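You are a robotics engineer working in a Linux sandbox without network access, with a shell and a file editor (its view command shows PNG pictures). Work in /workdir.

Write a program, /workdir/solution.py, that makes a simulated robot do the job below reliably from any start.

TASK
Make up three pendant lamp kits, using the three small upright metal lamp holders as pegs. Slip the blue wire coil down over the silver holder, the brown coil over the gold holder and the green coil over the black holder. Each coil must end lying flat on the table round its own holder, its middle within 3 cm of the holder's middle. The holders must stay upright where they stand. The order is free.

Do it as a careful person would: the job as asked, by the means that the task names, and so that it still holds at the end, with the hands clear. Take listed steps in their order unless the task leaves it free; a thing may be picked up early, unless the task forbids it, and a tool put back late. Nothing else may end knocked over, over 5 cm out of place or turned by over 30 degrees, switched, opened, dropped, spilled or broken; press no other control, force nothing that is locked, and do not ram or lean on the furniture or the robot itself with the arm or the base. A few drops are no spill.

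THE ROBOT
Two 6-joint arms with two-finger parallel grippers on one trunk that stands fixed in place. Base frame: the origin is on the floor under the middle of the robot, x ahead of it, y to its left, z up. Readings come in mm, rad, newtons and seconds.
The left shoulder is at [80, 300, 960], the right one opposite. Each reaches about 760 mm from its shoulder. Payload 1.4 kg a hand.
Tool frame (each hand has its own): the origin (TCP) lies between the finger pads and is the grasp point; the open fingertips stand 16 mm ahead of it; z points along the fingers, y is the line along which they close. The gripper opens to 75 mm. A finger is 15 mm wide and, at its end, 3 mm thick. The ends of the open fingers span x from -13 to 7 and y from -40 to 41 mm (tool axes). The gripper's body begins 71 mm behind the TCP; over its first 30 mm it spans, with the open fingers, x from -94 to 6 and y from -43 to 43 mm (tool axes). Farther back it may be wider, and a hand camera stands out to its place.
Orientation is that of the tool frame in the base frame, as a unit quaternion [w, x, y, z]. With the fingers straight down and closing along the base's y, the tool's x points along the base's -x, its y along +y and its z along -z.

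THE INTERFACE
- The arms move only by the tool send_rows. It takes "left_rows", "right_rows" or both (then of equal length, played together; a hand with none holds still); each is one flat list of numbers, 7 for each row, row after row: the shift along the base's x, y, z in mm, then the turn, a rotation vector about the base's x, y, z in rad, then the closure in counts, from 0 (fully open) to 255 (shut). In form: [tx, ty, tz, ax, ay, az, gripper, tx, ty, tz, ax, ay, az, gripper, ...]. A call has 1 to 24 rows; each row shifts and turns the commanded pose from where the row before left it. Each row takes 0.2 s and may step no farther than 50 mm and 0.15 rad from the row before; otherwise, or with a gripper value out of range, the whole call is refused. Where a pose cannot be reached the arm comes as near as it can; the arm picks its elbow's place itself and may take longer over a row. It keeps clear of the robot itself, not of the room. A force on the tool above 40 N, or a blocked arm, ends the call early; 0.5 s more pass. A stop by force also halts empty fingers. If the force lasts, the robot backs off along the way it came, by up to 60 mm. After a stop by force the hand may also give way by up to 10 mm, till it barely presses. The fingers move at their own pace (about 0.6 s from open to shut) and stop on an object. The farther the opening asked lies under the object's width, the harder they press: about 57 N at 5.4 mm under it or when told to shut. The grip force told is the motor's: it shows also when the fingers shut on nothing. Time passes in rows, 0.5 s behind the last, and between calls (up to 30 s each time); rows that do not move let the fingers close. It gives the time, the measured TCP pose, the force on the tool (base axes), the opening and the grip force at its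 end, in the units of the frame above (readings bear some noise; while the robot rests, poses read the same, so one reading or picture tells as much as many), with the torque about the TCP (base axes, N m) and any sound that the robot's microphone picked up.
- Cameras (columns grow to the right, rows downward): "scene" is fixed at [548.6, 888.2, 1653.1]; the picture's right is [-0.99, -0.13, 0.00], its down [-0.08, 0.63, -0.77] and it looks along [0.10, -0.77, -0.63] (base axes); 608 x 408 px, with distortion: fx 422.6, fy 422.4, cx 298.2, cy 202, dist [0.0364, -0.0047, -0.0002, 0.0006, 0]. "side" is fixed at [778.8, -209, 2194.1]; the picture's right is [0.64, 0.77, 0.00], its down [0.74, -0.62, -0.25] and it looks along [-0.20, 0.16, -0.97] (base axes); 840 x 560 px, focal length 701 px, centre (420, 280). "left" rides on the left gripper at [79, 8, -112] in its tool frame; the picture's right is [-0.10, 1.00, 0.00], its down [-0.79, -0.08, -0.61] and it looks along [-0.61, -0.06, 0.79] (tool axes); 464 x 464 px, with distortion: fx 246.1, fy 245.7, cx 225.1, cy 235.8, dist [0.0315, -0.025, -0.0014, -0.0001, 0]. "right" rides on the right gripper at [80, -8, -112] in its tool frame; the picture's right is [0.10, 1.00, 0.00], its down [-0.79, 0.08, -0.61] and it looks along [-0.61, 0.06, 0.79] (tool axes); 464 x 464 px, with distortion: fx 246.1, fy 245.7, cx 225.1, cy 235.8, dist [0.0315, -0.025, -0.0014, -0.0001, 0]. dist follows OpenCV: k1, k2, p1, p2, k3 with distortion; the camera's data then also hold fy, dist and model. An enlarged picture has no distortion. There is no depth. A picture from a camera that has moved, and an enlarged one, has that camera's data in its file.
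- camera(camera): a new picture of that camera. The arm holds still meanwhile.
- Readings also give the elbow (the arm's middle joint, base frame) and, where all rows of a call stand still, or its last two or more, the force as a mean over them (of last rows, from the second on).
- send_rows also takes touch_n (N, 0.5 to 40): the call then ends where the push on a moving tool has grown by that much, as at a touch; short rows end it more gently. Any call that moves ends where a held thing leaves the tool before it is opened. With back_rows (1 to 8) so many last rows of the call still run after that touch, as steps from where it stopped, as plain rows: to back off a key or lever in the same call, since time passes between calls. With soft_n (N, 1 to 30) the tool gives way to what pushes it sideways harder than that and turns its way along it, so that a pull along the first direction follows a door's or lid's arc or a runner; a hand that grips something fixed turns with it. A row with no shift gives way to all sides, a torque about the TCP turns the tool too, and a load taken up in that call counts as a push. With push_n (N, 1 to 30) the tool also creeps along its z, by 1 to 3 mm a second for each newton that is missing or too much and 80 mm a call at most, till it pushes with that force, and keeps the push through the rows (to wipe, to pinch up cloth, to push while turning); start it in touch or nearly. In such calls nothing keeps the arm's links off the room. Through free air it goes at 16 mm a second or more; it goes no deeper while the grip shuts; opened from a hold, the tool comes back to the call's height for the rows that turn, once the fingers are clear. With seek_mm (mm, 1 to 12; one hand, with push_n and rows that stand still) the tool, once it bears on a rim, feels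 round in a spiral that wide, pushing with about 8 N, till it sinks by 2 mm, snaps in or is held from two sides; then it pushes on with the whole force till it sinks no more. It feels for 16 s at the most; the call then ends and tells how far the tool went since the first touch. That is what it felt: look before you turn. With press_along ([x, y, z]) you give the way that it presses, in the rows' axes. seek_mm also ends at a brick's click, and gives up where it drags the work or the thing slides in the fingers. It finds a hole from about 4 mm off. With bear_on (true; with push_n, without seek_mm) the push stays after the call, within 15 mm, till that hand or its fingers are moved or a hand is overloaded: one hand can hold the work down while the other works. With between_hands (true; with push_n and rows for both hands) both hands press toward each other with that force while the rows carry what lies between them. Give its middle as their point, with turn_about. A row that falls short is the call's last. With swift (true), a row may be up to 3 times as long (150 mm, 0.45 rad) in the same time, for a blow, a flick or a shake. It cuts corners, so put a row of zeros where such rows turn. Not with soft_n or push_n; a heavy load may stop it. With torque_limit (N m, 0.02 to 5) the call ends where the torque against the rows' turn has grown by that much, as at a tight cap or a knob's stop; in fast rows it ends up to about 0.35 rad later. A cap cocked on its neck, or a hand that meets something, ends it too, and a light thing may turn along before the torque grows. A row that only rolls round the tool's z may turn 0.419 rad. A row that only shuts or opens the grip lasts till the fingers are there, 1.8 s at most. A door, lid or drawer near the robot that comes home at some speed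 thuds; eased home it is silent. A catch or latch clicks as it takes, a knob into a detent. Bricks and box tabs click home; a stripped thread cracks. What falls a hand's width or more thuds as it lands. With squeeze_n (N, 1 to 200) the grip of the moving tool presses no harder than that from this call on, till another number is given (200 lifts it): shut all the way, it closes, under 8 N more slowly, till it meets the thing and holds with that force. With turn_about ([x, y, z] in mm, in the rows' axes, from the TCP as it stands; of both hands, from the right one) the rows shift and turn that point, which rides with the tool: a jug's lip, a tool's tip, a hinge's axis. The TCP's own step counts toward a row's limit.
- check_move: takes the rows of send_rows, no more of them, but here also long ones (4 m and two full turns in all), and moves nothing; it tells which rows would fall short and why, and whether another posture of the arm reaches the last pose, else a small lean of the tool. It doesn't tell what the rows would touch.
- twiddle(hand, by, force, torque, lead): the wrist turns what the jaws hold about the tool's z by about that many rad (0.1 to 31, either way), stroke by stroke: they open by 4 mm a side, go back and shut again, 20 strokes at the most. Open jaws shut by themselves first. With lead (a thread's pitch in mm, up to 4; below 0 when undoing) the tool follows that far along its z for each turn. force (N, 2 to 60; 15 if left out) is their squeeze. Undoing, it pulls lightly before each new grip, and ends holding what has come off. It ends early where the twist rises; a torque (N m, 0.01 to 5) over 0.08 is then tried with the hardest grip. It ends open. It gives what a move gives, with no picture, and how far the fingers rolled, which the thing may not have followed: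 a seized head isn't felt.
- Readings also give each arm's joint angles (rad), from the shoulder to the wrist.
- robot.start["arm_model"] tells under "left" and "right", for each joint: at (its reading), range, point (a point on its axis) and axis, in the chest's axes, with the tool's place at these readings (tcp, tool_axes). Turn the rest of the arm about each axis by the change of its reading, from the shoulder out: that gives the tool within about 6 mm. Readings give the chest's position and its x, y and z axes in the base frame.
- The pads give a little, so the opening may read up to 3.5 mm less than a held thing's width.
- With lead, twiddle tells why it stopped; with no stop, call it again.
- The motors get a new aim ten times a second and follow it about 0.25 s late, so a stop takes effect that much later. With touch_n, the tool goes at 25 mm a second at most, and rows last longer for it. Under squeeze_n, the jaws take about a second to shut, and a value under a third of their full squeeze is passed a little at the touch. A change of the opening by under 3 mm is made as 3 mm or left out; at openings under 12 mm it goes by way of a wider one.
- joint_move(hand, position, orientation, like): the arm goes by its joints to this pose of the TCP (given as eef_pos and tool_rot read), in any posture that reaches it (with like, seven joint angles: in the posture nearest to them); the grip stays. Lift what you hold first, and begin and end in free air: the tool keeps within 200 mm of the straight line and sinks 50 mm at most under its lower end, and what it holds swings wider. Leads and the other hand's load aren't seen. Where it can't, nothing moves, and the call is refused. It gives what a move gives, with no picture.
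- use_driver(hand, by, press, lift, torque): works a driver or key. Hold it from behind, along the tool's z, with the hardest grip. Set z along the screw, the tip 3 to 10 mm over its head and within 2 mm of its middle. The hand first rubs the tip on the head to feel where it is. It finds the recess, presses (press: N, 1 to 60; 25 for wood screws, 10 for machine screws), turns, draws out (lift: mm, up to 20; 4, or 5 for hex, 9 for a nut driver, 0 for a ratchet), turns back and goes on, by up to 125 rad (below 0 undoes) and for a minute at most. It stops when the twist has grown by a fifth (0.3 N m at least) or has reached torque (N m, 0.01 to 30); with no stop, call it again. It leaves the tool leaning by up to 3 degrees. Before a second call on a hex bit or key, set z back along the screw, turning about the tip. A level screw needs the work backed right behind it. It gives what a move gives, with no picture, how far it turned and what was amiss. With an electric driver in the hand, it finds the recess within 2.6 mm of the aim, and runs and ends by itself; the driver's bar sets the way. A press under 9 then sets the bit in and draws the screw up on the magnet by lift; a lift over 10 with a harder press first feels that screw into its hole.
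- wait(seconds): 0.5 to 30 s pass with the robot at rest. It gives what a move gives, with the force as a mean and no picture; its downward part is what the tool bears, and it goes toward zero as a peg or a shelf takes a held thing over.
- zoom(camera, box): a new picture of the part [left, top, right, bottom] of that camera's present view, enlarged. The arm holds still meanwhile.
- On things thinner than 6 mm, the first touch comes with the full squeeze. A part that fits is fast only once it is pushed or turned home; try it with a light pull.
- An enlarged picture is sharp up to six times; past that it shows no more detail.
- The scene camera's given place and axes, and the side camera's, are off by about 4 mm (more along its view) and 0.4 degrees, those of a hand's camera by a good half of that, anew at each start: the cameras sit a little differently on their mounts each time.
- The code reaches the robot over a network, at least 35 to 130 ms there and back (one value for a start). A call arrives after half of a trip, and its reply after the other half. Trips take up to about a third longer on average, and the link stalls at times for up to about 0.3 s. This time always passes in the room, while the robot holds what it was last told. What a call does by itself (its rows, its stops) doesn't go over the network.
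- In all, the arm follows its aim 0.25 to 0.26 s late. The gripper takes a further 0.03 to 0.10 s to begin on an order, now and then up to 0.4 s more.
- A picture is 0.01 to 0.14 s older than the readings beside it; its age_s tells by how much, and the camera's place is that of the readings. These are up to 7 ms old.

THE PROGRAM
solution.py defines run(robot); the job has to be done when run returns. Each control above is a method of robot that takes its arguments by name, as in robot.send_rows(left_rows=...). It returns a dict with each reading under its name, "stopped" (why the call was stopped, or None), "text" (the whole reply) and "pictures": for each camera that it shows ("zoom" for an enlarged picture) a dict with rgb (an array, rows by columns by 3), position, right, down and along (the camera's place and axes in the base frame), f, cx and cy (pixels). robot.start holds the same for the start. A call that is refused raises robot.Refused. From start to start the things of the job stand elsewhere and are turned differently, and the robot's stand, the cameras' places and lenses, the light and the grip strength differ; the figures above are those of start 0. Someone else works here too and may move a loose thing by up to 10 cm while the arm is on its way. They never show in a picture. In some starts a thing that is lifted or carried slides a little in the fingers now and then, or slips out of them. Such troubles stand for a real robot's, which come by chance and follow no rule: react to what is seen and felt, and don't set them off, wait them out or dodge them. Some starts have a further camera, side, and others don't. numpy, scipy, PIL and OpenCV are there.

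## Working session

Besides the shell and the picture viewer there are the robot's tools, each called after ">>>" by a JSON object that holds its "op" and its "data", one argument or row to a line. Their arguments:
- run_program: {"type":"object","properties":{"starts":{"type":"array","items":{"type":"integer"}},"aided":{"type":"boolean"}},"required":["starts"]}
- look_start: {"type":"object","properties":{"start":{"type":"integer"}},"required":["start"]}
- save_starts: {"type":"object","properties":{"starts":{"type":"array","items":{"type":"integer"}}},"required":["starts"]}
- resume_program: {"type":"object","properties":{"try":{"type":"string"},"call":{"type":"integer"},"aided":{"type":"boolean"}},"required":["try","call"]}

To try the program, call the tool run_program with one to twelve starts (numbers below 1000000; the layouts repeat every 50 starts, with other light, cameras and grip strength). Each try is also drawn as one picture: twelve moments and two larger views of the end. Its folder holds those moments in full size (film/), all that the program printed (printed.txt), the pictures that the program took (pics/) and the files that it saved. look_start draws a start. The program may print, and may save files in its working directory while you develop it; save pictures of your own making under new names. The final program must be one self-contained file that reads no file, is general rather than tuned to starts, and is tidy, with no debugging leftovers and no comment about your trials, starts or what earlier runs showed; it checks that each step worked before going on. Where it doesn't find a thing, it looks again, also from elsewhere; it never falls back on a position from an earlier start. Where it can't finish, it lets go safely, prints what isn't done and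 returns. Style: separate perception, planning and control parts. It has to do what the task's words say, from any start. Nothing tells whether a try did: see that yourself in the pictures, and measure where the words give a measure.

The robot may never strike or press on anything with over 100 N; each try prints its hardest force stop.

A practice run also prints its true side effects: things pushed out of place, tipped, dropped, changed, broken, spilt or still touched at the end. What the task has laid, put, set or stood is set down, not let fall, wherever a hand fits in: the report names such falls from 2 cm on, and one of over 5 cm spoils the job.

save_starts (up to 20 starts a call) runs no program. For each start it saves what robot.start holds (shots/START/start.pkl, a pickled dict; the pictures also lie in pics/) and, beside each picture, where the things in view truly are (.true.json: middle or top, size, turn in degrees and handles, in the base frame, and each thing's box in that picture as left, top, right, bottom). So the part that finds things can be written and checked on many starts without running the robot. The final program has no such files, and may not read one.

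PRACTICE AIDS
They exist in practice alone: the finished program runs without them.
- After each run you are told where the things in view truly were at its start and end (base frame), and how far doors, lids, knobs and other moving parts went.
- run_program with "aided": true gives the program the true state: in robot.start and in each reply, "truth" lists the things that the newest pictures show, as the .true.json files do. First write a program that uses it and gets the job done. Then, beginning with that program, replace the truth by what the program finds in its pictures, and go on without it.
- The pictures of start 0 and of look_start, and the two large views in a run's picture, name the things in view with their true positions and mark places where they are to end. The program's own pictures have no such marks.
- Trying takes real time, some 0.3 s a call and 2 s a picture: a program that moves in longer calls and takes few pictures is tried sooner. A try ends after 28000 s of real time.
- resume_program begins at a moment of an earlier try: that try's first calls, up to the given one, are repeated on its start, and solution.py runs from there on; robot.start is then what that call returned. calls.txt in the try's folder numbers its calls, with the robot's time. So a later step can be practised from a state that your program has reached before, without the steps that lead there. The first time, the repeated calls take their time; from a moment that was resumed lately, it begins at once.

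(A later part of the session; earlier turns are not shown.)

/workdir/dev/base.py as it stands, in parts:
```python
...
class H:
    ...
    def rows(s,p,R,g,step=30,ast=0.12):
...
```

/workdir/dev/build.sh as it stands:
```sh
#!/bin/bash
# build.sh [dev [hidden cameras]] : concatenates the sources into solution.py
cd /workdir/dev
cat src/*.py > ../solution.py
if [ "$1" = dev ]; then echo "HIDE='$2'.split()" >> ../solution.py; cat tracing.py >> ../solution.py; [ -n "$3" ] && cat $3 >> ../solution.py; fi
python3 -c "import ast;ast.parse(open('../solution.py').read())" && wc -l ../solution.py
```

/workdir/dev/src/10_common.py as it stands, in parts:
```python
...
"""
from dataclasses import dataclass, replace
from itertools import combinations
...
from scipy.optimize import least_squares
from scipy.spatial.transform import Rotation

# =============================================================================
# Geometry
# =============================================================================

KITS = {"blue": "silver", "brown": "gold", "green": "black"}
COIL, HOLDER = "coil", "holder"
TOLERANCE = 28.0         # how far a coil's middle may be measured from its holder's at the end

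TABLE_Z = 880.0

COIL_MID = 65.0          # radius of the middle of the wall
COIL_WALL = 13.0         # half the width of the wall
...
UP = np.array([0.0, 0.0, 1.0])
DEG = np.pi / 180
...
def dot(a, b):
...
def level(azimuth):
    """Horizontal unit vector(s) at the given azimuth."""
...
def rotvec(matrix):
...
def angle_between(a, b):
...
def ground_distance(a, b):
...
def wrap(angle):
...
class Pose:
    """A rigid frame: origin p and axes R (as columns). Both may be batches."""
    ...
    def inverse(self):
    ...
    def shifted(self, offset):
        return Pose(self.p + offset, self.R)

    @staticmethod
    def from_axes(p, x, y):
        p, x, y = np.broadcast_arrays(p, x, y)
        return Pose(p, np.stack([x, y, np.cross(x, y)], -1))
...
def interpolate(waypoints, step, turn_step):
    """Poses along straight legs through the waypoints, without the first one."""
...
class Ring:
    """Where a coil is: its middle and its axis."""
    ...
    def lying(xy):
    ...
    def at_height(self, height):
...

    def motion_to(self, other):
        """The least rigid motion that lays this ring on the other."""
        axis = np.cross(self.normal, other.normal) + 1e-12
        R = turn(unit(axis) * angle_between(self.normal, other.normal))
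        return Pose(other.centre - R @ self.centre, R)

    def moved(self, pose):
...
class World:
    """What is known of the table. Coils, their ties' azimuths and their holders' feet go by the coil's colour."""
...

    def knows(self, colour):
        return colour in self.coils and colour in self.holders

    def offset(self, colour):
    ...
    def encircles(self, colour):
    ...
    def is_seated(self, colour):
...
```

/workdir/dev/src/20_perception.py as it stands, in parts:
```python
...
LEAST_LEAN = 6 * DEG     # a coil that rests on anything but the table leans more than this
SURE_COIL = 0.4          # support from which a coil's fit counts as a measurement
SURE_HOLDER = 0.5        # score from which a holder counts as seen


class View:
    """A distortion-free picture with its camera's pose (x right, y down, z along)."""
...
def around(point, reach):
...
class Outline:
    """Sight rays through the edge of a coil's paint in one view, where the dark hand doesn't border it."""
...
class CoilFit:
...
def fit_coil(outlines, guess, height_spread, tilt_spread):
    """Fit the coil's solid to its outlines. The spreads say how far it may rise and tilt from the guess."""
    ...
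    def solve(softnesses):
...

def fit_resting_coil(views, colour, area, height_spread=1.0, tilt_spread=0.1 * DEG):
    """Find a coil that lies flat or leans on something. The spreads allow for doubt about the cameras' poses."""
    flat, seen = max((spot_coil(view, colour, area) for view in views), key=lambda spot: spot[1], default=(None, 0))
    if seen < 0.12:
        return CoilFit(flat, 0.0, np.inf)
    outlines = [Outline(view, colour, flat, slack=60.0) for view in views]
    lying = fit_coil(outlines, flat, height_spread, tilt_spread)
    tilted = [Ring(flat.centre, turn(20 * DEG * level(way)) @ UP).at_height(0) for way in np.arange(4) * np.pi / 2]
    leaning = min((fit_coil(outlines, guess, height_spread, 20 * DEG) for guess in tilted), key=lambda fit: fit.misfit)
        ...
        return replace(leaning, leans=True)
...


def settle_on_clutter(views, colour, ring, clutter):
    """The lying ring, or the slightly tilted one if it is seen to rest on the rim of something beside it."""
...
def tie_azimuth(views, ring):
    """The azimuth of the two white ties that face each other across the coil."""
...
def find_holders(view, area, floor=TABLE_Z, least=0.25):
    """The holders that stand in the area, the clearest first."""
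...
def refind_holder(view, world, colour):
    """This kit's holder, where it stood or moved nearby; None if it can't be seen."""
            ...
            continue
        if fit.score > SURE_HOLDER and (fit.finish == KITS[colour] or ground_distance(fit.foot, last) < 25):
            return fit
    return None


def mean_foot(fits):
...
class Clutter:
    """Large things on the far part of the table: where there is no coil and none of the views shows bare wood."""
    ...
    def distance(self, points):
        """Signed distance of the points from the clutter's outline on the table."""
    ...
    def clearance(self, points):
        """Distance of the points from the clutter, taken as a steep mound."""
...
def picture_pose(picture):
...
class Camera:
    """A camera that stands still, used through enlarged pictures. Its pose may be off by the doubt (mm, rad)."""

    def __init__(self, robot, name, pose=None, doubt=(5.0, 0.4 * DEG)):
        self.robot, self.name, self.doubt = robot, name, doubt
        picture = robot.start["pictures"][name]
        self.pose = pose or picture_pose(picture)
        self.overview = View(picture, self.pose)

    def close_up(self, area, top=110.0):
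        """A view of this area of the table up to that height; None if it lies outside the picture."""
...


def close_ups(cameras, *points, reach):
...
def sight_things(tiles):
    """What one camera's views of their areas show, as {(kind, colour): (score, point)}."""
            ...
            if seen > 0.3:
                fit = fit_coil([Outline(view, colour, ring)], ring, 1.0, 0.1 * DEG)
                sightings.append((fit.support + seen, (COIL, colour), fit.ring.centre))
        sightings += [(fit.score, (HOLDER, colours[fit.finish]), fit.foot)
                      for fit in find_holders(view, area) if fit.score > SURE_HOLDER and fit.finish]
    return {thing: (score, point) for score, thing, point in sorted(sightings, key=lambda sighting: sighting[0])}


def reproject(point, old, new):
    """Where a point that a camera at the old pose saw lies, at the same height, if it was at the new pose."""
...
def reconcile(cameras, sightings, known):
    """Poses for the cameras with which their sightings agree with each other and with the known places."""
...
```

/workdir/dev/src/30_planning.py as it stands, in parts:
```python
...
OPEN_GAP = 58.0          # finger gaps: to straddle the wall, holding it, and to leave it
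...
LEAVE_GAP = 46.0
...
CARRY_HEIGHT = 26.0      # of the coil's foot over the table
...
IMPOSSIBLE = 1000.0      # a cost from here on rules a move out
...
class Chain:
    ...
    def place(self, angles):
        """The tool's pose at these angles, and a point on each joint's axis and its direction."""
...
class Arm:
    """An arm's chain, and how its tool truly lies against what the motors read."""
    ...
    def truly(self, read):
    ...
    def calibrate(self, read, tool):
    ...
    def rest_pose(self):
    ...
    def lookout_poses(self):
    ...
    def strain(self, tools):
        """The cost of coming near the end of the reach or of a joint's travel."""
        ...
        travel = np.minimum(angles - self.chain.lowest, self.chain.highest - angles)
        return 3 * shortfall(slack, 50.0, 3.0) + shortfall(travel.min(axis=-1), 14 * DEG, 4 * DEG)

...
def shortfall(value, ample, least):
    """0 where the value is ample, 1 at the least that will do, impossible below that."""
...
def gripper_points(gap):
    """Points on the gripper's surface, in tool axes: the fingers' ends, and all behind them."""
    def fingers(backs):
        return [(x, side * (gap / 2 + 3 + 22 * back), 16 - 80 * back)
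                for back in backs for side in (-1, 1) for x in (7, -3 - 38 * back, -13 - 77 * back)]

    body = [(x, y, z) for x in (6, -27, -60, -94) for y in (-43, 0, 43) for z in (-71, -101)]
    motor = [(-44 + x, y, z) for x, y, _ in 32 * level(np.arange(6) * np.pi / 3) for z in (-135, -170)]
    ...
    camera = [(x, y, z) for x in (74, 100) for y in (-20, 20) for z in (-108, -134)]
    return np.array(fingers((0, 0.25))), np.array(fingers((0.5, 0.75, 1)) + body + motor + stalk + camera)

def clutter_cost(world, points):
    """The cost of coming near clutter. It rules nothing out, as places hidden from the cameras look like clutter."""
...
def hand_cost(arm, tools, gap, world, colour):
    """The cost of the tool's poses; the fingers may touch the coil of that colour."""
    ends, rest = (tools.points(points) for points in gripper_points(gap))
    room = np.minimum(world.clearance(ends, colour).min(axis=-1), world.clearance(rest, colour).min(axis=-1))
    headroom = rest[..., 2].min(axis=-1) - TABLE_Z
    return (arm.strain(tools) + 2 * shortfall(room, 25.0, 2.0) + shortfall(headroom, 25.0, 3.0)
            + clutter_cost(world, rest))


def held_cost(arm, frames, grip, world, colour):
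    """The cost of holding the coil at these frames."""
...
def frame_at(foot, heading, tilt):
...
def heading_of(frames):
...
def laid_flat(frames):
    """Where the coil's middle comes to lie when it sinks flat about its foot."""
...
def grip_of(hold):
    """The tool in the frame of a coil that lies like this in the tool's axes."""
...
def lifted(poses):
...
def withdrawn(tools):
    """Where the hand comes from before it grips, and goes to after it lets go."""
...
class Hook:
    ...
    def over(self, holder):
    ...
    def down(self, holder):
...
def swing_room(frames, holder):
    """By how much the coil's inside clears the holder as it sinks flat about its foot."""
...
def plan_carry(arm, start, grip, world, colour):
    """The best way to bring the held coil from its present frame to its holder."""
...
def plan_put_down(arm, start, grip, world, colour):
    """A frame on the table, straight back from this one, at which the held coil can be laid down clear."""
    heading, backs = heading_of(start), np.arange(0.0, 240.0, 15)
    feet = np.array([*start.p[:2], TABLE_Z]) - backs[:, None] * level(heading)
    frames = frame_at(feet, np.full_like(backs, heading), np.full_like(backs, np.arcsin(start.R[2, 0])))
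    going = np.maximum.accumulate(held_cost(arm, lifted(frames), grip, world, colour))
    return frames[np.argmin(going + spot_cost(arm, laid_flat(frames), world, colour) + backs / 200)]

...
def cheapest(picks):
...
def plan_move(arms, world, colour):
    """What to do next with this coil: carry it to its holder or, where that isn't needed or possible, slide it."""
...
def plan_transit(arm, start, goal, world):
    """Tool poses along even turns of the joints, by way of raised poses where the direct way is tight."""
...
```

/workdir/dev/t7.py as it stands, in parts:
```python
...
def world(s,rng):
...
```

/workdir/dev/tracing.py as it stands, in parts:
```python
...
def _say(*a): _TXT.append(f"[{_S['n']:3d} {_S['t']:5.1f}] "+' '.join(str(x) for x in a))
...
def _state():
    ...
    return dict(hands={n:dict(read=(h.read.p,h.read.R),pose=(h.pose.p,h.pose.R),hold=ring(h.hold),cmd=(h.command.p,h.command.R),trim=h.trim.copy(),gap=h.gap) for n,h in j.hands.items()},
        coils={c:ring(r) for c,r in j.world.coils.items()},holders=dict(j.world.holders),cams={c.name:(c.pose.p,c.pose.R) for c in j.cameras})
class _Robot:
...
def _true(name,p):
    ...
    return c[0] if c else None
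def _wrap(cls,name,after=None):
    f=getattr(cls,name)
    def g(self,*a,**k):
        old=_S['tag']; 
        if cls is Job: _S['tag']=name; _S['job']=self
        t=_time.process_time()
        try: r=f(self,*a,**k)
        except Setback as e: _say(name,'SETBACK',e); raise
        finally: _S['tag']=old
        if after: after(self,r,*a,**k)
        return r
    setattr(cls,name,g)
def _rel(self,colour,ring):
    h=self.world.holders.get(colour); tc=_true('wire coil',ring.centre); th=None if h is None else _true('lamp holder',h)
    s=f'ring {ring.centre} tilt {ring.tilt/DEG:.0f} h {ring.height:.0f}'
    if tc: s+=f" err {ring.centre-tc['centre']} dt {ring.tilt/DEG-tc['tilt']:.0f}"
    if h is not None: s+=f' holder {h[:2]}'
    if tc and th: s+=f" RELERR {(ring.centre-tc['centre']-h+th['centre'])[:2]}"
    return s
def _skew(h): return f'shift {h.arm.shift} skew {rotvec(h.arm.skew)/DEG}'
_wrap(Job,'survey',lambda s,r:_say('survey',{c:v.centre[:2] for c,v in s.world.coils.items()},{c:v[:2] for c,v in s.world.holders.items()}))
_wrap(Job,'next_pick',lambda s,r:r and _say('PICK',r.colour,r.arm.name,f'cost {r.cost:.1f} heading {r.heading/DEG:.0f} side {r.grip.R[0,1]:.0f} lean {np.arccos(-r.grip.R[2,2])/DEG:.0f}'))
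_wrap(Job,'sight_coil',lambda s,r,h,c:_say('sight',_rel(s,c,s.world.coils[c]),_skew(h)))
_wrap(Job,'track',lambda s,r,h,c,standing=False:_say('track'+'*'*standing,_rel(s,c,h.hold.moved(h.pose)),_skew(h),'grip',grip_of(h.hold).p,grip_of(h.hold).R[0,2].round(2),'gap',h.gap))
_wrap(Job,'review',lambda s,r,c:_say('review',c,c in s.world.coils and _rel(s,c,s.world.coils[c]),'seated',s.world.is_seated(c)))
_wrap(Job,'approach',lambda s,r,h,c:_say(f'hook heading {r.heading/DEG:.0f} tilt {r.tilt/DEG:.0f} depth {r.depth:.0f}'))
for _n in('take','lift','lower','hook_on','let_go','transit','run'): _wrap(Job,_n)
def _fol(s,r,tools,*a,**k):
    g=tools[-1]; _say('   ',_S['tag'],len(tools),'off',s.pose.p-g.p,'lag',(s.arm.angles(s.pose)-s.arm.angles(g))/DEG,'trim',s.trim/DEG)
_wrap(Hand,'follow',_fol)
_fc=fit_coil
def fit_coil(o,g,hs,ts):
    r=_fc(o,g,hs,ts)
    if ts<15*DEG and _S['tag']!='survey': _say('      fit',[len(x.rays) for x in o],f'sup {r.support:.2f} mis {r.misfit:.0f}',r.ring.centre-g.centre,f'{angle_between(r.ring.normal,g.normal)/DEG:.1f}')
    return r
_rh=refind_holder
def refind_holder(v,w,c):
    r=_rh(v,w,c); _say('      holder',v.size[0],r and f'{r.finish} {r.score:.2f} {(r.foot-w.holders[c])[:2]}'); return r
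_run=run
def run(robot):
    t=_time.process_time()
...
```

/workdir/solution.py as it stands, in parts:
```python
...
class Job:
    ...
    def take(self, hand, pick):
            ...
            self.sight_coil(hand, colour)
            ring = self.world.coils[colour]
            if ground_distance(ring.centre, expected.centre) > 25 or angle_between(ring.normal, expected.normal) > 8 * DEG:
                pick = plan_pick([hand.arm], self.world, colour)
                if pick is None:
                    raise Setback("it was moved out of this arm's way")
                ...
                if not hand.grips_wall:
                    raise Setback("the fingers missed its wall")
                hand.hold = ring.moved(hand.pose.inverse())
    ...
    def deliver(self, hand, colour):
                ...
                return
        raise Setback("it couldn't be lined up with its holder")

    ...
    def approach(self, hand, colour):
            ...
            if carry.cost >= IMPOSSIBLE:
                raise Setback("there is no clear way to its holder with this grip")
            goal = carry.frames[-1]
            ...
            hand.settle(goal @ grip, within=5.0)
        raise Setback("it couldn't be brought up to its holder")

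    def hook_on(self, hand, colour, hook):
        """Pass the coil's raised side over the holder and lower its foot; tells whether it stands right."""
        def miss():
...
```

```bash
cd /workdir/dev; python3 - <<'E'
import re
def sub(f,a,b,n=1):
    s=open(f).read(); assert s.count(a)>=1,(f,a); open(f,'w').write(s.replace(a,b) if n==0 else s.replace(a,b,n))
P='src/30_planning.py'
sub(P,'''    """Points on the gripper's surface, in tool axes: the fingers' ends, and all behind them."""
    def fingers(backs):
        return [(x, side * (gap / 2 + 3 + 22 * back), 16 - 80 * back)
                for back in backs for side in (-1, 1) for x in (7, -3 - 38 * back, -13 - 77 * back)]

''','''    """Points on the gripper's surface, in tool axes: on the fingers, and on all behind them."""
    fingers = [(x, side * (gap / 2 + 3 + 22 * back), 16 - 80 * back)
               for back in np.linspace(0, 1, 5) for side in (-1, 1) for x in (7, -3 - 38 * back, -13 - 77 * back)]
''')
sub(P,"np.array(fingers((0, 0.25))), np.array(fingers((0.5, 0.75, 1)) + body + motor + stalk + camera)","np.array(fingers), np.array(body + motor + stalk + camera)")
sub(P,'''    ends, rest = (tools.points(points) for points in gripper_points(gap))
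    room = np.minimum(world.clearance(ends, colour).min(axis=-1), world.clearance(rest, colour).min(axis=-1))
    headroom = rest[..., 2].min(axis=-1) - TABLE_Z
    return (arm.strain(tools) + 2 * shortfall(room, 25.0, 2.0) + shortfall(headroom, 25.0, 3.0)
            + clutter_cost(world, rest))
''','''    fingers, body = (tools.points(points) for points in gripper_points(gap))
    points = np.concatenate([fingers, body], axis=-2)
    room = world.clearance(points, colour).min(axis=-1)
    headroom = body[..., 2].min(axis=-1) - TABLE_Z
    return (arm.strain(tools) + 2 * shortfall(room, 25.0, 2.0) + shortfall(headroom, 25.0, 3.0)
            + clutter_cost(world, points))
''')
sub(P,"shortfall(slack, 50.0, 3.0)","shortfall(slack, 50.0, 8.0)")
sub(P,'''    """A frame on the table, straight back from this one, at which the held coil can be laid down clear."""
    heading, backs = heading_of(start), np.arange(0.0, 240.0, 15)
    feet = np.array([*start.p[:2], TABLE_Z]) - backs[:, None] * level(heading)
    frames = frame_at(feet, np.full_like(backs, heading), np.full_like(backs, np.arcsin(start.R[2, 0])))
    going = np.maximum.accumulate(held_cost(arm, lifted(frames), grip, world, colour))
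''','''    """A frame straight back from this one, under which the held coil can be laid down clear."""
    heading, backs = heading_of(start), np.arange(0.0, 240.0, 15)
    feet = np.array([*start.p[:2], max(start.p[2], TABLE_Z + CARRY_HEIGHT)]) - backs[:, None] * level(heading)
    frames = frame_at(feet, np.full_like(backs, heading), np.full_like(backs, np.arcsin(start.R[2, 0])))
    going = np.maximum.accumulate(held_cost(arm, frames, grip, world, colour))
''')
Q='src/20_perception.py'
sub(Q,'''SURE_HOLDER = 0.5        # score from which a holder counts as seen
''','''SURE_HOLDER = 0.5        # score from which a holder counts as seen where it is expected
CLEAR_HOLDER = 0.6       # and from which its finish can be told

FIXED_DOUBT = (5.0, 0.4 * DEG)       # how far a camera's pose may be off: a fixed one's and a hand's
HAND_DOUBT = (15.0, 4 * DEG)
LYING = (1.0, 0.1 * DEG)             # how far a coil on the table may seem raised and tilted to a trued camera
''')
sub(Q,'''def fit_resting_coil(views, colour, area, height_spread=1.0, tilt_spread=0.1 * DEG):''','''def fit_resting_coil(views, colour, area, height_spread, tilt_spread):''')
sub(Q,'''    """A camera that stands still, used through enlarged pictures. Its pose may be off by the doubt (mm, rad)."""

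    def __init__(self, robot, name, pose=None, doubt=(5.0, 0.4 * DEG)):
        self.robot, self.name, self.doubt = robot, name, doubt
        picture = robot.start["pictures"][name]
''','''    """A fixed camera or, given its pose, that of a resting hand. It is used through enlarged pictures."""

    def __init__(self, robot, name, pose=None):
        self.robot, self.name = robot, name
        self.doubt, self.spreads = (HAND_DOUBT, HAND_DOUBT) if pose else (FIXED_DOUBT, LYING)
        picture = robot.start["pictures"][name]
''')
sub(Q,"ring, 1.0, 0.1 * DEG)\n                sightings","ring, *LYING)\n                sightings")
sub(Q,"for fit in find_holders(view, area) if fit.score > SURE_HOLDER and fit.finish]","for fit in find_holders(view, area) if fit.score > CLEAR_HOLDER and fit.finish]")
sub(Q,'''        if fit.score > SURE_HOLDER and (fit.finish == KITS[colour] or ground_distance(fit.foot, last) < 25):
''','''        stayed = fit.score > SURE_HOLDER and ground_distance(fit.foot, last) < 25
        if stayed or fit.score > CLEAR_HOLDER and fit.finish == KITS[colour]:
''')
open(Q,'a').write('''

# ---- keeping track ----------------------------------------------------------

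def kit(*colours):
    return {(kind, colour) for kind in (COIL, HOLDER) for colour in colours}


class Tracker:
    """Keeps the world up to date from the pictures, and tells the hands where they truly are."""
    AREAS = [np.array([[360.0, y - 200], [880.0, y + 200]]) for y in (-320, -30, 260)]

    def __init__(self, robot):
        self.cameras = [Camera(robot, name) for name in ("scene", "side") if name in robot.start["pictures"]]
        self.world = World(Clutter())

    def first_look(self):
        views = self.survey(self.cameras, kit(*KITS))
        self.world.clutter = Clutter(views, self.world.coils.values())

    def survey(self, cameras, wanted):
        """Look over the whole table for the wanted things, and true up the cameras' poses. Returns the views."""
        tiles = [[(view, area + [[-60], [60]]) for area in self.AREAS if (view := camera.close_up(area))]
                 for camera in cameras]
        sightings = [sight_things(own) for own in tiles]
        known = {thing: place for thing, place in self.world.places().items() if thing not in wanted}
        found = []
        for camera, pose, own, seen in zip(cameras, reconcile(cameras, sightings, known), tiles, sightings):
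            found += [(score, thing, reproject(point, camera.pose, pose)) for thing, (score, point) in seen.items()]
            camera.pose = pose
            for view, _ in own:
                view.pose = pose
        for _, (kind, colour), point in sorted(found, key=lambda entry: -entry[0]):
            taken = any(other == kind and ground_distance(point, place) < 40 for (other, _), place in known.items())
            if (kind, colour) in wanted and (kind, colour) not in known and not taken:
                known[kind, colour] = point
                self.world.put(kind, colour, point)
        return [view for own in tiles for view, _ in own]

    def search(self, cameras, wanted):
        """Find and measure the wanted things anywhere on the table. Returns those that are still missing."""
        self.survey(cameras, wanted)
        return wanted - self.measure(cameras, {colour for _, colour in wanted})

    def measure(self, cameras, colours):
        """Look closely at the things of these kits, about where they last were. Returns those that were seen."""
        seen = set()
        for colour in sorted(colours):
            places = [place for thing, place in self.world.places().items() if thing in kit(colour)]
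            views = close_ups(cameras, *places, reach=160) if places else []
            if colour in self.world.holders and self._update_holder(views, colour):
                seen.add((HOLDER, colour))
            if colour in self.world.coils and self._update_coil(views, colour, cameras[0].spreads):
                seen.add((COIL, colour))
        return seen

    def sight_coil(self, hand, colour):
        """Measure the coil from just above it, and by that where the hand truly is."""
        view = hand.look()
        near = fit_resting_coil([view], colour, around(self.world.coils[colour].centre, 130), *HAND_DOUBT)
        if near.support < SURE_COIL:
            raise Setback("it isn't where it was")
        views = close_ups(self.cameras, near.ring.centre, reach=140)
        far = fit_resting_coil(views, colour, around(near.ring.centre, 50), *LYING)
        ring = (far if far.support >= SURE_COIL else near).at_rest
        hand.correct(near.ring.motion_to(ring))
        view.pose = hand.camera_pose
        self.world.coils[colour], self.world.ties[colour] = ring, tie_azimuth([view], ring)
        if far.support < SURE_COIL and self.world.encircles(colour):
            self._update_holder([view], colour)

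    def confirm_coil(self, hand, colour):
        """Tells whether the coil still lies where the hand expects it, and trues the hand on it."""
        ring = self.world.coils[colour]
        fit = fit_coil([Outline(hand.look(), colour, ring)], ring, 10.0, 4 * DEG)
        is_there = fit.support >= 0.3 and np.linalg.norm(fit.ring.centre - ring.centre) < 11
        if is_there:
            hand.correct(fit.ring.motion_to(ring))
        return is_there

    def track(self, hand, colour, standing=False):
        """Measure how the gripped coil lies in the fingers, where it truly is, and where its holder is."""
        if not hand.grips:
            raise Setback("it slipped from the fingers")
        view = hand.look()
        held = fit_coil([Outline(view, colour, hand.coil)], hand.coil, 10.0, 10 * DEG)
        if held.support >= 0.3 and held.ring.distance(hand.pose.p) < 8:
            hand.take_hold(held.ring)
        guess = hand.coil.at_height(2.0 * hand.laden) if standing else hand.coil
        views = close_ups(self.cameras, guess.centre, self.world.holders[colour], reach=120)
        seen = fit_coil([Outline(far, colour, guess) for far in views], guess, 1.5 if standing else 6.0, 3 * DEG)
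        hand.correct(hand.coil.motion_to(seen.ring if seen.support >= SURE_COIL else guess))
        view.pose = hand.camera_pose
        if not self._update_holder(views, colour) or seen.support < SURE_COIL:
            self._update_holder([view], colour)

    def _update_coil(self, views, colour, spreads):
        fit = fit_resting_coil(views, colour, around(self.world.coils[colour].centre, 150), *spreads)
        if fit.support < SURE_COIL:
            return False
        ring = fit.at_rest
        if spreads == LYING and not fit.leans:
            ring = settle_on_clutter(views, colour, ring, self.world.clutter)
        self.world.coils[colour], self.world.ties[colour] = ring, tie_azimuth(views, ring)
        return True

    def _update_holder(self, views, colour):
        fits = [fit for view in views if (fit := refind_holder(view, self.world, colour))]
        if fits:
            self.world.holders[colour] = mean_foot(fits)
        return bool(fits)
''')
C='src/10_common.py'
sub(C,'''    def knows(self, colour):''','''    def put(self, kind, colour, place):
        if kind == COIL:
            self.coils[colour], self.ties[colour] = Ring.lying(place), 0.0
        else:
            self.holders[colour] = place

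    def knows(self, colour):''')
sub(C,'''from dataclasses import''','''from contextlib import suppress
from dataclasses import''')
sub(C,'''from scipy.spatial.transform import Rotation

''','''from scipy.spatial.transform import Rotation


class Setback(Exception):
    """A step didn't work out."""


class Stopped(Setback):
    """A move was cut short or refused."""


''')
E
cat > src/40_control.py <<'E'


# =============================================================================
# Control
# =============================================================================

# How far each joint yields to the coil's weight, per mm of its lever.
YIELD = np.array([0.0, 3.6, 4.7, 25.0, 25.0, 25.0]) * DEG / 1000
MAX_TRIM = np.array([3.0, 3.5, 3.5, 6.0, 6.0, 8.0]) * DEG

FIRM, GENTLE = 200.0, 15.0       # squeezes, in N: to carry a coil and to slide it


class Hand:
    """Moves one arm's tool to true poses, making up for the give of its joints."""

    def __init__(self, robot, name):
        self.robot, self.name = robot, name
        self.arm = Arm(robot.start, name)
        self._take_readings(robot.start)
        self.mount = self.read.inverse() @ picture_pose(robot.start["pictures"][name])
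        self.command = self.read
        self.closure = 0
        self.trim = np.zeros(6)
        self.hold = None         # the gripped coil's ring in tool axes
        self.laden = False       # whether the arm bears that coil

    # ---- what it knows ----

    @property
    def pose(self):
        return self.arm.truly(self.read)

    @property
    def camera_pose(self):
        return self.pose @ self.mount

    @property
    def grips(self):
        return self.closure == 255 and self.gap > COIL_WALL

    @property
    def coil(self):
        return self.hold.moved(self.pose)

    @property
    def grip(self):
        return grip_of(self.hold)

    @property
    def frame(self):
        return self.pose @ self.grip.inverse()

    def look(self):
        return View(self.robot.camera(camera=self.name)["pictures"][self.name], self.camera_pose)

    def camera(self):
        return Camera(self.robot, self.name, self.camera_pose)

    def take_hold(self, ring):
        self.hold = ring.moved(self.pose.inverse())

    def correct(self, motion):
        """Take in that the tool is off from where it was believed to be by this motion, if it can be that far off."""
        tool = motion @ self.pose
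        if tool.is_near(self.read, 45.0, 12 * DEG):
            self.arm.calibrate(self.read, tool)

    def start_afresh(self):
        """Drop the corrections at rest, where the tool is as it is told to be whatever a stop did to the command."""
        self.arm.calibrate(self.read, self.read)
        if not self.command.is_near(self.read, 12.0, 4 * DEG):
            self.command = self.read

    # ---- moving the tool ----

    def follow(self, tools, propped=0.0):
        """Go through the poses. Propped is the share of the coil's weight that its foot then bears."""
        commands = [self._command_for(tool, share) for tool, share in zip(tools, np.broadcast_to(propped, len(tools)))]
        steps = (45.0, 0.14) if self.hold is None else (16.0, 0.06)
        poses = [self.command] + interpolate([self.command, *commands], *steps)
        self.command = poses[-1]
        self._send([[*(b.p - a.p), *rotvec(b.R @ a.R.T), self.closure] for a, b in zip(poses, poses[1:])])

    def glide(self, goal, step=12.0):
        self.follow(interpolate([self.pose, goal], step, 4 * DEG))

    def settle(self, goal, within=3.0):
        """Trim the command till the readings show the tool at the goal."""
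        for _ in range(4):
            if self.pose.is_near(goal, within, 2 * DEG):
                return
            lag = self.arm.angles(goal) - self.arm.angles(self.pose)
            self.trim = np.clip(self.trim + 0.8 * lag, -MAX_TRIM, MAX_TRIM)
            self.follow([goal])

    def move(self, goal):
        self.glide(goal)
        self.settle(goal)

    def untrim(self):
        self.trim = np.zeros(6)

    def lift(self):
        """Take the coil's weight over from the table, and raise it to the height at which it is carried."""
        start = self.pose
        goal = start.shifted(np.clip(CARRY_HEIGHT + TABLE_Z - self.frame.p[2], 12.0, CARRY_HEIGHT) * UP)
        self.laden = True
        self.untrim()
        rising = [start.shifted((goal.p - start.p) * share) for share in (0, 0, 0, 1 / 3, 2 / 3, 1)]
        self.follow(rising, propped=[1, 0.6, 0.3, 0, 0, 0])
        self.settle(goal, within=6.0)

    def lower(self, tool):
        """Go down to the pose at which the coil's foot stands, and hand its weight over to the table."""
        sunk = tool.shifted(-4 * UP)
        self.glide(sunk, step=6.0)
        self.follow([sunk] * 4, propped=[0.2, 0.4, 0.6, 0.8])

    # ---- moving the fingers ----

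    def set_fingers(self, gaps, pause=0, **options):
        """Bring the fingers to each of the gaps in turn, with so many rows of rest after each."""
        closures = [int(round(255 * (1 - min(gap, 75) / 75))) for gap in gaps]
        self.closure = closures[-1]
        self._send([[0.0] * 6 + [closure] for closure in closures for _ in range(1 + pause)], **options)

    def close(self, squeeze):
        self.set_fingers([0.0], pause=1 if squeeze == FIRM else 5, squeeze_n=squeeze)

    def release(self):
        """Part the fingers; little by little if they grip, so that a standing coil sinks flat between them."""
        gaps = np.arange(self.gap - 3, max(LEAVE_GAP, self.gap + 12) + 1.5, 3.1) if self.grips else [OPEN_GAP]
        for _ in range(4):
            with suppress(Stopped):
                self.set_fingers([gap for gap in gaps if gap > self.gap - 4] or [self.gap], pause=2)
                break
        self.hold, self.laden = None, False
        self.untrim()

    # ---- the link to the robot ----

    def _command_for(self, tool, propped):
        chain, angles = self.arm.chain, self.arm.angles(tool)
        if self.laden:
            placed, pivots, axes = chain.place(angles)
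            lever = placed.point(self.hold.centre) - pivots
            lever -= propped * (placed.point(self.grip.inverse().p) - pivots)
            angles = angles - YIELD * dot(axes, np.cross(lever, -UP))
        return chain.place(np.clip(angles + self.trim, chain.lowest + DEG, chain.highest - DEG))[0]

    def _send(self, rows, **options):
        for first in range(0, len(rows), 24):
            flat = [float(value) for row in rows[first:first + 24] for value in row]
            try:
                reply = self.robot.send_rows(**{f"{self.name}_rows": flat}, **options)
                self._take_readings(reply)
                reason = reply["stopped"]
            except self.robot.Refused as refusal:
                reason = f"refused: {refusal}"
            if reason:
                self.command = self.read
                self.untrim()
                raise Stopped(reason)

    def _take_readings(self, reply):
        w, x, y, z = reply[f"{self.name}_tool_rot"]
        self.read = Pose(np.array(reply[f"{self.name}_eef_pos"], float), Rotation.from_quat([x, y, z, w]).as_matrix())
        self.gap = reply[f"{self.name}_finger_gap"]
E
cat > src/50_job.py <<'E'


# =============================================================================
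# The job
# =============================================================================

ATTEMPTS = 7             # how often each coil may be taken hold of


class Job:
    def __init__(self, robot):
        self.hands = {name: Hand(robot, name) for name in ("left", "right")}
        self.tracker = Tracker(robot)
        self.world = self.tracker.world
        self.attempts = dict.fromkeys(KITS, 0)

    def run(self):
        for hand in self.hands.values():
            self.park(hand)
        self.tracker.first_look()
        missing = self.find(kit(*KITS))
        while pick := self.next_pick():
            self.attempts[pick.colour] += 1
            self.handle(pick)
            is_last = all(self.world.is_seated(colour) for colour in KITS if colour != pick.colour)
            missing = self.find(kit(*KITS) if is_last else kit(pick.colour) | missing)
        for colour, finish in KITS.items():
            if kit(colour) & missing:
                print(f"Not done, or not seen to be: the {colour} coil or the {finish} holder is out of sight.")
            elif not self.world.is_seated(colour):
                print(f"Not done: the {colour} coil does not lie flat round the {finish} holder.")

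    def find(self, wanted):
        """Measure all that is in view, and look for the wanted things from everywhere. Returns those not found."""
        tracker = self.tracker
        missing = wanted - tracker.measure(tracker.cameras, KITS)
        if missing:
            missing = tracker.search(tracker.cameras, missing)
        lookouts = [(hand, pose) for hand in self.hands.values() for pose in hand.arm.lookout_poses()]
        places = [place for thing, place in self.world.places().items() if thing in missing]
        for hand, pose in sorted(lookouts, key=lambda lookout: sum(lookout[0].arm.distance(p) for p in places)):
            if not missing:
                break
            with suppress(Stopped):
                self.transit(hand, pose)
                missing = tracker.search(tracker.cameras, missing)
                if missing:
                    missing = tracker.search([hand.camera()], missing)
            self.park(hand)
        for kind, colour in missing:
            if kind == COIL:
                self.world.coils.pop(colour, None)
        return missing

    def next_pick(self):
        """The easiest move that is left to do. Coils that lean on something go first."""
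        arms = [hand.arm for hand in self.hands.values()]
        todo = [colour for colour in KITS
                if self.world.knows(colour) and not self.world.is_seated(colour) and self.attempts[colour] < ATTEMPTS]
        leaning = [colour for colour in todo if self.world.coils[colour].tilt > LEAST_LEAN]
        return (cheapest(plan_move(arms, self.world, colour) for colour in leaning)
                or cheapest(plan_move(arms, self.world, colour) for colour in todo))

    def handle(self, pick):
        """Carry or slide one coil, and end with the hand empty and out of the way whatever happens."""
        hand, colour = self.hands[pick.arm.name], pick.colour
        try:
            pick = self.take(hand, pick)
            if pick.goal is None:
                self.deliver(hand, colour)
            else:
                self.slide(hand, colour, pick.goal)
        except Setback as setback:
            print(f"A setback with the {colour} coil: {setback}.")
            if hand.laden and hand.grips:
                self.put_down(hand, colour)
        if hand.hold is not None:
            self.world.coils[colour] = Ring.lying(laid_flat(hand.frame))
        hand.release()
        self.park(hand)

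    # ---- with the hand empty ----

    def transit(self, hand, goal):
        hand.untrim()
        hand.follow(plan_transit(hand.arm, hand.pose, goal, self.world))

    def park(self, hand):
        """Draw the hand clear and bring it to rest beside the trunk."""
        for _ in range(3):
            with suppress(Stopped):
                hand.glide(withdrawn(hand.pose))
                self.transit(hand, hand.arm.rest_pose())
                hand.start_afresh()
                return

    def take(self, hand, pick):
        """Grip the coil's wall, following the coil if it has been moved. Returns the pick as it was made."""
        colour = pick.colour
        hand.set_fingers([OPEN_GAP])
        for _ in range(6):
            expected, tie = self.world.coils[colour], self.world.ties[colour]
            self.transit(hand, withdrawn(pick.tool(expected)))
            self.tracker.sight_coil(hand, colour)
            ring = self.world.coils[colour]
            if not ring.is_near(expected, 25.0, 8 * DEG) or abs(wrap(8 * (self.world.ties[colour] - tie))) > 0.9:
                pick = plan_move([hand.arm], self.world, colour)
                if pick is None:
                    raise Setback("it no longer lies within this arm's reach")
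            elif self.straddle(hand, colour, pick.tool(ring)):
                hand.close(FIRM if pick.goal is None else GENTLE)
                if not hand.grips:
                    raise Setback("the fingers missed its wall")
                hand.take_hold(ring)
                return pick
        raise Setback("the fingers couldn't be set on its wall")

    def straddle(self, hand, colour, tool):
        """Set the open fingers astride the coil's wall; tells whether it was still there."""
        hand.move(withdrawn(tool))
        hand.move(tool.shifted(8 * UP))
        if not self.tracker.confirm_coil(hand, colour):
            hand.glide(withdrawn(hand.pose))
            return False
        hand.settle(tool.shifted(8 * UP), within=4.0)
        hand.follow([tool.shifted(3 * UP), tool.shifted(-2 * UP)])
        return True

    # ---- with a coil in the hand ----

    def deliver(self, hand, colour):
        """Bring the gripped coil over its holder and stand it on its foot there."""
        hand.lift()
        for _ in range(4):
            try:
                if self.hook_on(hand, colour, self.approach(hand, colour)):
                    return
            except Stopped:
                if not hand.grips:
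                    raise
                hand.lift()
        raise Setback("it couldn't be lined up with its holder")

    def approach(self, hand, colour):
        """Carry the coil to just before its holder. Returns the hook to go on with."""
        for _ in range(5):
            self.tracker.track(hand, colour)
            frame, grip = hand.frame, hand.grip
            carry = plan_carry(hand.arm, frame, grip, self.world, colour)
            if carry.cost >= IMPOSSIBLE:
                raise Setback("there is no clear way to its holder with this grip")
            if frame.is_near(carry.frames[-1], 30.0, 15 * DEG):
                return carry.hook
            hand.follow([step @ grip for step in interpolate([frame, *carry.frames], 14.0, 3 * DEG)])
            hand.settle(carry.frames[-1] @ grip, within=5.0)
        raise Setback("it couldn't be brought up to its holder")

    def hook_on(self, hand, colour, hook):
        """Pass the coil's raised side over the holder and lower its foot; tells whether it stands right."""
        holders = self.world.holders

        def is_within(tolerance):
            miss = ground_distance(laid_flat(hand.frame), laid_flat(hook.down(holders[colour])))
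            return miss < tolerance and (tolerance > 20 or swing_room(hand.frame, holders[colour]) > 3)

        for tolerance in (6.0, 7.0, 8.0, 10.0, 13.0):
            hand.move(hook.over(holders[colour]) @ hand.grip)
            self.tracker.track(hand, colour)
            if not is_within(30.0):
                return False
            if is_within(tolerance):
                hand.lower(hook.down(holders[colour]) @ hand.grip)
                self.tracker.track(hand, colour, standing=True)
                if is_within(tolerance + 3):
                    return True
                hand.lift()
        return False

    def slide(self, hand, colour, goal):
        """Drag the gripped coil over the table till it lies at the goal, which counts from its holder's foot."""
        self.tracker.track(hand, colour, standing=True)
        aim = hand.pose
        for _ in range(10):
            miss = (self.world.holders[colour] + goal - hand.coil.centre) * [1, 1, 0]
            if np.linalg.norm(miss) < (3.0 if np.linalg.norm(goal) < TOLERANCE else 12.0):
                break
            start, aim = aim, aim.shifted(0.8 * miss)
            hand.follow(interpolate([start, aim], 8.0, 1.0))
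            self.tracker.track(hand, colour, standing=True)
        hand.glide(hand.pose)

    def put_down(self, hand, colour):
        """Stand a coil that can't be delivered on the table, at a free place if it can be brought to one."""
        with suppress(Setback):
            self.tracker.track(hand, colour)
            hand.move(plan_put_down(hand.arm, hand.frame, hand.grip, self.world, colour) @ hand.grip)
        with suppress(Setback):
            hand.lower(hand.pose.shifted(-hand.coil.height * UP))


def run(robot):
    Job(robot).run()
E
python3 - <<'E'
def sub(f,a,b):
    s=open(f).read(); assert s.count(a)==1,(f,a); open(f,'w').write(s.replace(a,b))
C='/workdir/dev/src/10_common.py'
sub(C,'''        return Pose(self.p + offset, self.R)
''','''        return Pose(self.p + offset, self.R)

    def is_near(self, other, distance, angle):
        return np.linalg.norm(self.p - other.p) < distance and np.linalg.norm(rotvec(self.R @ other.R.T)) < angle
''')
sub(C,'''    def motion_to(self, other):''','''    def is_near(self, other, distance, angle):
        return (np.linalg.norm(self.centre - other.centre) < distance
                and angle_between(self.normal, other.normal) < angle)

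    def motion_to(self, other):''')
sub('/workdir/dev/src/20_perception.py','''        ring = self.world.coils[colour]
        fit = fit_coil([Outline(hand.look(), colour, ring)], ring, 10.0, 4 * DEG)
        is_there = fit.support >= 0.3 and np.linalg.norm(fit.ring.centre - ring.centre) < 11
''','''        ring = self.world.coils[colour]
        fit = fit_coil([Outline(hand.look(), colour, ring)], ring, 10.0, 4 * DEG)
        is_there = fit.support >= 0.3 and fit.ring.is_near(ring, 11.0, 10 * DEG)
''')
E
python3 t7.py
```

```text
0 gr r c0.8 s1 l8 h30>13 a32 d72,0 sl100 | br r c0.9 s-1 l16 h-19>6 a32 d72,0 sl99 | bl l c2.0 s1 l32 h47>6 a32 d72,0 sl50 |  2s
1 gr r c0.7 s-1 l8 h-38>-14 a32 d72,0 sl72 | bl l c0.8 s1 l8 h25>8 a32 d72,0 sl111 | br r c3.2 s-1 l40 h-11>-2 a36 d72,0 sl41 |  2s
2 bl l c0.5 s-1 l0 h-3>10 a32 d72,0 sl42 | gr r c2.3 s1 l8 h30>32 a32 d76,-12 sl72 hat78 | br l c2.5 s1 l32 h19>-6 a44 d72,0 sl39 |  2s
3 br r c0.9 s-1 l16 h-11>5 a36 d72,0 sl105 | gr r c1.0 s1 l8 h23>2 a40 d72,0 sl38 | bl l c1.0 s-1 l16 h-34>-20 a40 d72,0 sl46 |  2s
4 bl l c0.6 s1 l0 h-3>-2 a32 d72,0 sl140 | gr r c0.8 s-1 l16 h-26>-10 a36 d72,0 sl43 | br r c1.8 s-1 l32 h-16>10 a32 d72,0 sl41 |  2s
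5 bl l c0.5 s1 l8 h9>-0 a32 d72,0 sl76 | br l c0.9 s1 l16 h-2>-19 a32 d72,0 sl113 | gr r c0.9 s1 l0 h-15>1 a32 d78,-3 sl125 hat81 |  2s
6 bl l c0.5 s1 l0 h-14>-9 a32 d72,0 sl61 | gr r c1.3 s-1 l8 h-17>4 a40 d72,-6 sl35 hat83 | br r c2.0 s-1 l32 h-36>1 a36 d72,0 sl47 |  2s
7 bl l c0.6 s1 l0 h-0>-11 a36 d72,0 sl38 | br l c1.4 s1 l8 h8>-21 a44 d72,0 sl41 | gr r c2.9 s-1 l0 h4>19 a40 d68,-15 sl32 hat79 |  2s
8 gr r c0.5 s-1 l0 h22>13 a32 d72,0 sl51 | bl l c1.0 s-1 l16 h-47>-21 a36 d72,0 sl62 | br r c5.1 s1 l32 h92>27 a56 d72,0 sl36 |  2s
9 bl l c0.4 s1 l0 h-26>-15 a32 d72,0 sl79 | br r c0.9 s-1 l16 h11>20 a36 d72,0 sl106 | gr r c1.7 s1 l8 h50>48 a36 d68,-12 sl51 hat82 |  3s
10 bl l c0.5 s1 l0 h11>10 a32 d72,0 sl154 | gr r c1.3 s-1 l0 h2>11 a40 d70,-9 sl41 hat82 | br r c1.5 s-1 l24 h3>8 a40 d72,0 sl39 |  3s
11 gr r c0.5 s1 l0 h-12>-3 a32 d72,0 sl82 | bl l c0.6 s1 l8 h17>5 a32 d72,0 sl143 | br r c2.2 s-1 l32 h-18>10 a40 d72,0 sl41 |  2s
12 bl l c0.6 s1 l0 h-25>-22 a32 d72,0 sl140 | gr r c0.9 s1 l16 h11>7 a32 d72,0 sl66 | br r c1.7 s-1 l32 h3>9 a36 d72,0 sl41 |  2s
13 bl l c0.6 s-1 l8 h-48>-32 a36 d72,0 sl149 | br r c2.0 s-1 l0 h35>25 a48 d72,0 sl35 | gr r c2.1 s1 l8 h35>18 a40 d68,-12 sl42 hat79 |  2s
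14 gr r c0.8 s1 l0 h3>0 a36 d72,0 sl36 | bl l c1.0 s-1 l0 h-6>-0 a40 d72,0 sl36 | br r c1.8 s-1 l24 h-7>11 a44 d72,0 sl47 |  2s
15 bl l c0.4 s-1 l0 h3>1 a32 d72,0 sl114 | gr r c0.5 s1 l0 h-0>8 a32 d72,0 sl72 | br r c1.0 s1 l16 h63>34 a36 d72,0 sl36 |  2s
16 gr r c0.6 s-1 l8 h-16>-13 a32 d72,0 sl199 | br r c0.9 s-1 l16 h-8>11 a32 d72,0 sl43 | bl l c1.3 s1 l24 h38>24 a32 d72,0 sl92 |  2s
17 gr r c0.6 s1 l0 h-12>-11 a36 d72,0 sl151 | br r c0.7 s-1 l16 h0>13 a32 d72,0 sl62 | bl l c1.0 s1 l16 h21>9 a32 d72,0 sl54 |  2s
18 gr r c0.5 s1 l8 h14>0 a32 d72,0 sl96 | bl l c0.6 s-1 l8 h-52>-30 a32 d72,0 sl40 | br r c4.4 s-1 l24 h5>7 a56 d72,0 sl35 |  2s
19 bl l c0.6 s-1 l0 h-14>-11 a36 d72,0 sl163 | gr r c0.9 s1 l8 h32>9 a32 d72,0 sl91 | br r c4.2 s-1 l16 h-26>6 a56 d72,0 sl30 |  2s
```

```bash
cd /workdir/dev; python3 - <<'E'
s=open('tracing.py').read()
i=s.index("def _wrap(cls"); j=s.index("_run=run")
s=s[:i]+'''def _wrap(cls,name,after=None):
    f=getattr(cls,name)
    def g(self,*a,**k):
        old=_S['tag']
        if cls is Job: _S['job']=self
        if name!='follow': _S['tag']=name
        try: r=f(self,*a,**k)
        except Setback as e:
            if name!='follow': _say(name,'SETBACK',str(e)[:70])
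            raise
        finally: _S['tag']=old
        if after: after(self,r,*a,**k)
        return r
    setattr(cls,name,g)
def _rel(self,colour,ring):
    h=self.world.holders.get(colour); tc=_true('wire coil',ring.centre); th=None if h is None else _true('lamp holder',h)
    s=f'ring {ring.centre} tilt {ring.tilt/DEG:.0f} h {ring.height:.0f}'
    if tc: s+=f" err {ring.centre-tc['centre']} dt {ring.tilt/DEG-tc['tilt']:.0f}"
    if h is not None: s+=f' holder {h[:2]}'
    if tc and th: s+=f" RELERR {(ring.centre-tc['centre']-h+th['centre'])[:2]}"
    return s
def _skew(h): return f'shift {h.arm.shift} skew {rotvec(h.arm.skew)/DEG}'
def _pick(r):
    z=r.grip.R[:,2]; return f'{r.colour} {r.arm.name} cost {r.cost:.1f} heading {r.heading/DEG:.0f} side {np.sign(r.grip.R[0,1]):.0f} lean {abs(np.arcsin(z[1]))/DEG:.0f} cant {np.arctan2(z[0],-z[2])/DEG:.0f} goal {r.goal}'
def _meas(s,r,cams,cols):
    for c in sorted(cols):
        w=s.world
        _say('measure',cams[0].name,c,[k for k,cc in sorted(r) if cc==c],c in w.coils and _rel(s,c,w.coils[c])+f' tie {w.ties[c]/DEG:.0f} hat {w.clutter.distance(w.coils[c].centre):.0f}',w.knows(c) and f'off {w.offset(c):.0f}','SEATED'*bool(w.is_seated(c)))
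_wrap(Tracker,'survey',lambda s,r,cams,wanted:_say('survey',cams[0].name,len(wanted),{c:v.centre[:2] for c,v in s.world.coils.items()},{c:v[:2] for c,v in s.world.holders.items()}))
_wrap(Tracker,'measure',_meas)
_wrap(Job,'next_pick',lambda s,r:r and _say('PICK',_pick(r)))
_wrap(Job,'take',lambda s,r,h,p:_say('TOOK',_pick(r),'gap',h.gap))
_wrap(Tracker,'sight_coil',lambda s,r,h,c:_say('sight',_rel(s,c,s.world.coils[c]),f'tie {s.world.ties[c]/DEG:.0f}',_skew(h)))
_wrap(Tracker,'track',lambda s,r,h,c,standing=False:_say('track'+'*'*standing,_rel(s,c,h.coil),_skew(h),'grip',h.grip.p,h.grip.R[0,2].round(2),'gap',h.gap,f'sl {h.arm.chain.solve(h.command)[1]:.0f}'))
_wrap(Job,'approach',lambda s,r,h,c:_say(f'hook heading {r.heading/DEG:.0f} tilt {r.tilt/DEG:.0f} depth {r.depth:.0f} aside {r.aside:.0f}'))
_wrap(Job,'hook_on',lambda s,r,h,c,k:_say('HOOKED',r,f'room {swing_room(h.frame,s.world.holders[c]):.0f}'))
for _n in('straddle','park','transit','run','slide','put_down','deliver','find'): _wrap(Job,_n)
for _n in('lift','lower','release','close'): _wrap(Hand,_n)
_wrap(Tracker,'confirm_coil')
def _fol(s,r,tools,*a,**k):
    g=tools[-1]; _say('   ',_S['tag'],len(tools),'off',s.pose.p-g.p,'lag',(s.arm.angles(s.pose)-s.arm.angles(g))/DEG,'trim',s.trim/DEG)
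_wrap(Hand,'follow',_fol)
_fc=fit_coil
def fit_coil(o,g,hs,ts):
    r=_fc(o,g,hs,ts)
    if ts<15*DEG and _S['tag']!='survey': _say('      fit',[len(x.rays) for x in o],f'sup {r.support:.2f} mis {r.misfit:.0f}',r.ring.centre-g.centre,f'{angle_between(r.ring.normal,g.normal)/DEG:.1f}')
    return r
_rh=refind_holder
def refind_holder(v,w,c):
    r=_rh(v,w,c); _say('      holder',v.size[0],r and f'{r.finish} {r.score:.2f} {(r.foot-w.holders[c])[:2]}'); return r
'''+s[j:]
s=s.replace("for c in j.cameras})","for c in j.tracker.cameras},ties=dict(j.world.ties))")
open('tracing.py','w').write(s)
E
./build.sh dev; cat > tr.sh <<'E'
#!/bin/bash
# tr.sh run [pattern]: main lines of a trace
grep -v '^\[.\{9\}\]   ' /workdir/runs/$1/trace.txt | grep -E "${2:-.}" | cut -c1-${W:-235}
E
chmod +x tr.sh
```

```text
1720 ../solution.py
```

>>> {"op": "run_program", "data": {
  "starts": [2,18],
  "aided": true
}}

```text
start 2: the program ran to its end; ended at 295 s after 235 calls; force stops 0; side effects: holder was pushed out of place; picture: runs/008_start2/film.png
truly, at the start (base frame, mm): wire coil middle [464.0, 222.0, 895.0], turned -93.0 degrees; store table top [630.0, -50.0, 880.0], turned -90.0 degrees; wire coil middle [488.0, -32.0, 895.0], turned -167.0 degrees; wire coil middle [477.0, -256.0, 895.0], turned 73.0 degrees; lamp holder middle [626.0, -379.0, 911.0], turned -180.0 degrees; lamp holder middle [722.0, 321.0, 911.0], turned -180.0 degrees
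truly, at the end (base frame, mm): wire coil middle [440.0, 136.0, 895.0], turned -98.0 degrees; store table top [630.0, -50.0, 880.0], turned -90.0 degrees; wire coil middle [744.0, 23.0, 895.0], turned -141.0 degrees; wire coil middle [624.0, -365.0, 895.0], turned 59.0 degrees; lamp holder middle [465.0, 140.0, 911.0], turned 176.0 degrees; lamp holder middle [626.0, -379.0, 911.0], turned -180.0 degrees
A setback with the blue coil: it couldn't be lined up with its holder.

start 18: the program ran to its end; ended at 207 s after 141 calls; force stops 0; side effects: none; picture: runs/008_start18/film.png
truly, at the start (base frame, mm): wire coil middle [504.0, 265.0, 895.0], turned -95.0 degrees; store table top [680.0, -100.0, 880.0], turned -90.0 degrees; wire coil middle [476.0, 11.0, 895.0], turned 175.0 degrees; wire coil middle [477.0, -371.0, 895.0], turned -31.0 degrees; lamp holder middle [652.0, -379.0, 911.0], turned -180.0 degrees; lamp holder middle [689.0, 139.0, 911.0], turned -180.0 degrees
truly, at the end (base frame, mm): wire coil middle [701.0, 137.0, 895.0], turned -83.0 degrees; store table top [680.0, -100.0, 880.0], turned -90.0 degrees; wire coil middle [815.0, -100.0, 895.0], turned -150.0 degrees; wire coil middle [658.0, -378.0, 895.0], turned -30.0 degrees; lamp holder middle [652.0, -379.0, 911.0], turned -180.0 degrees
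```

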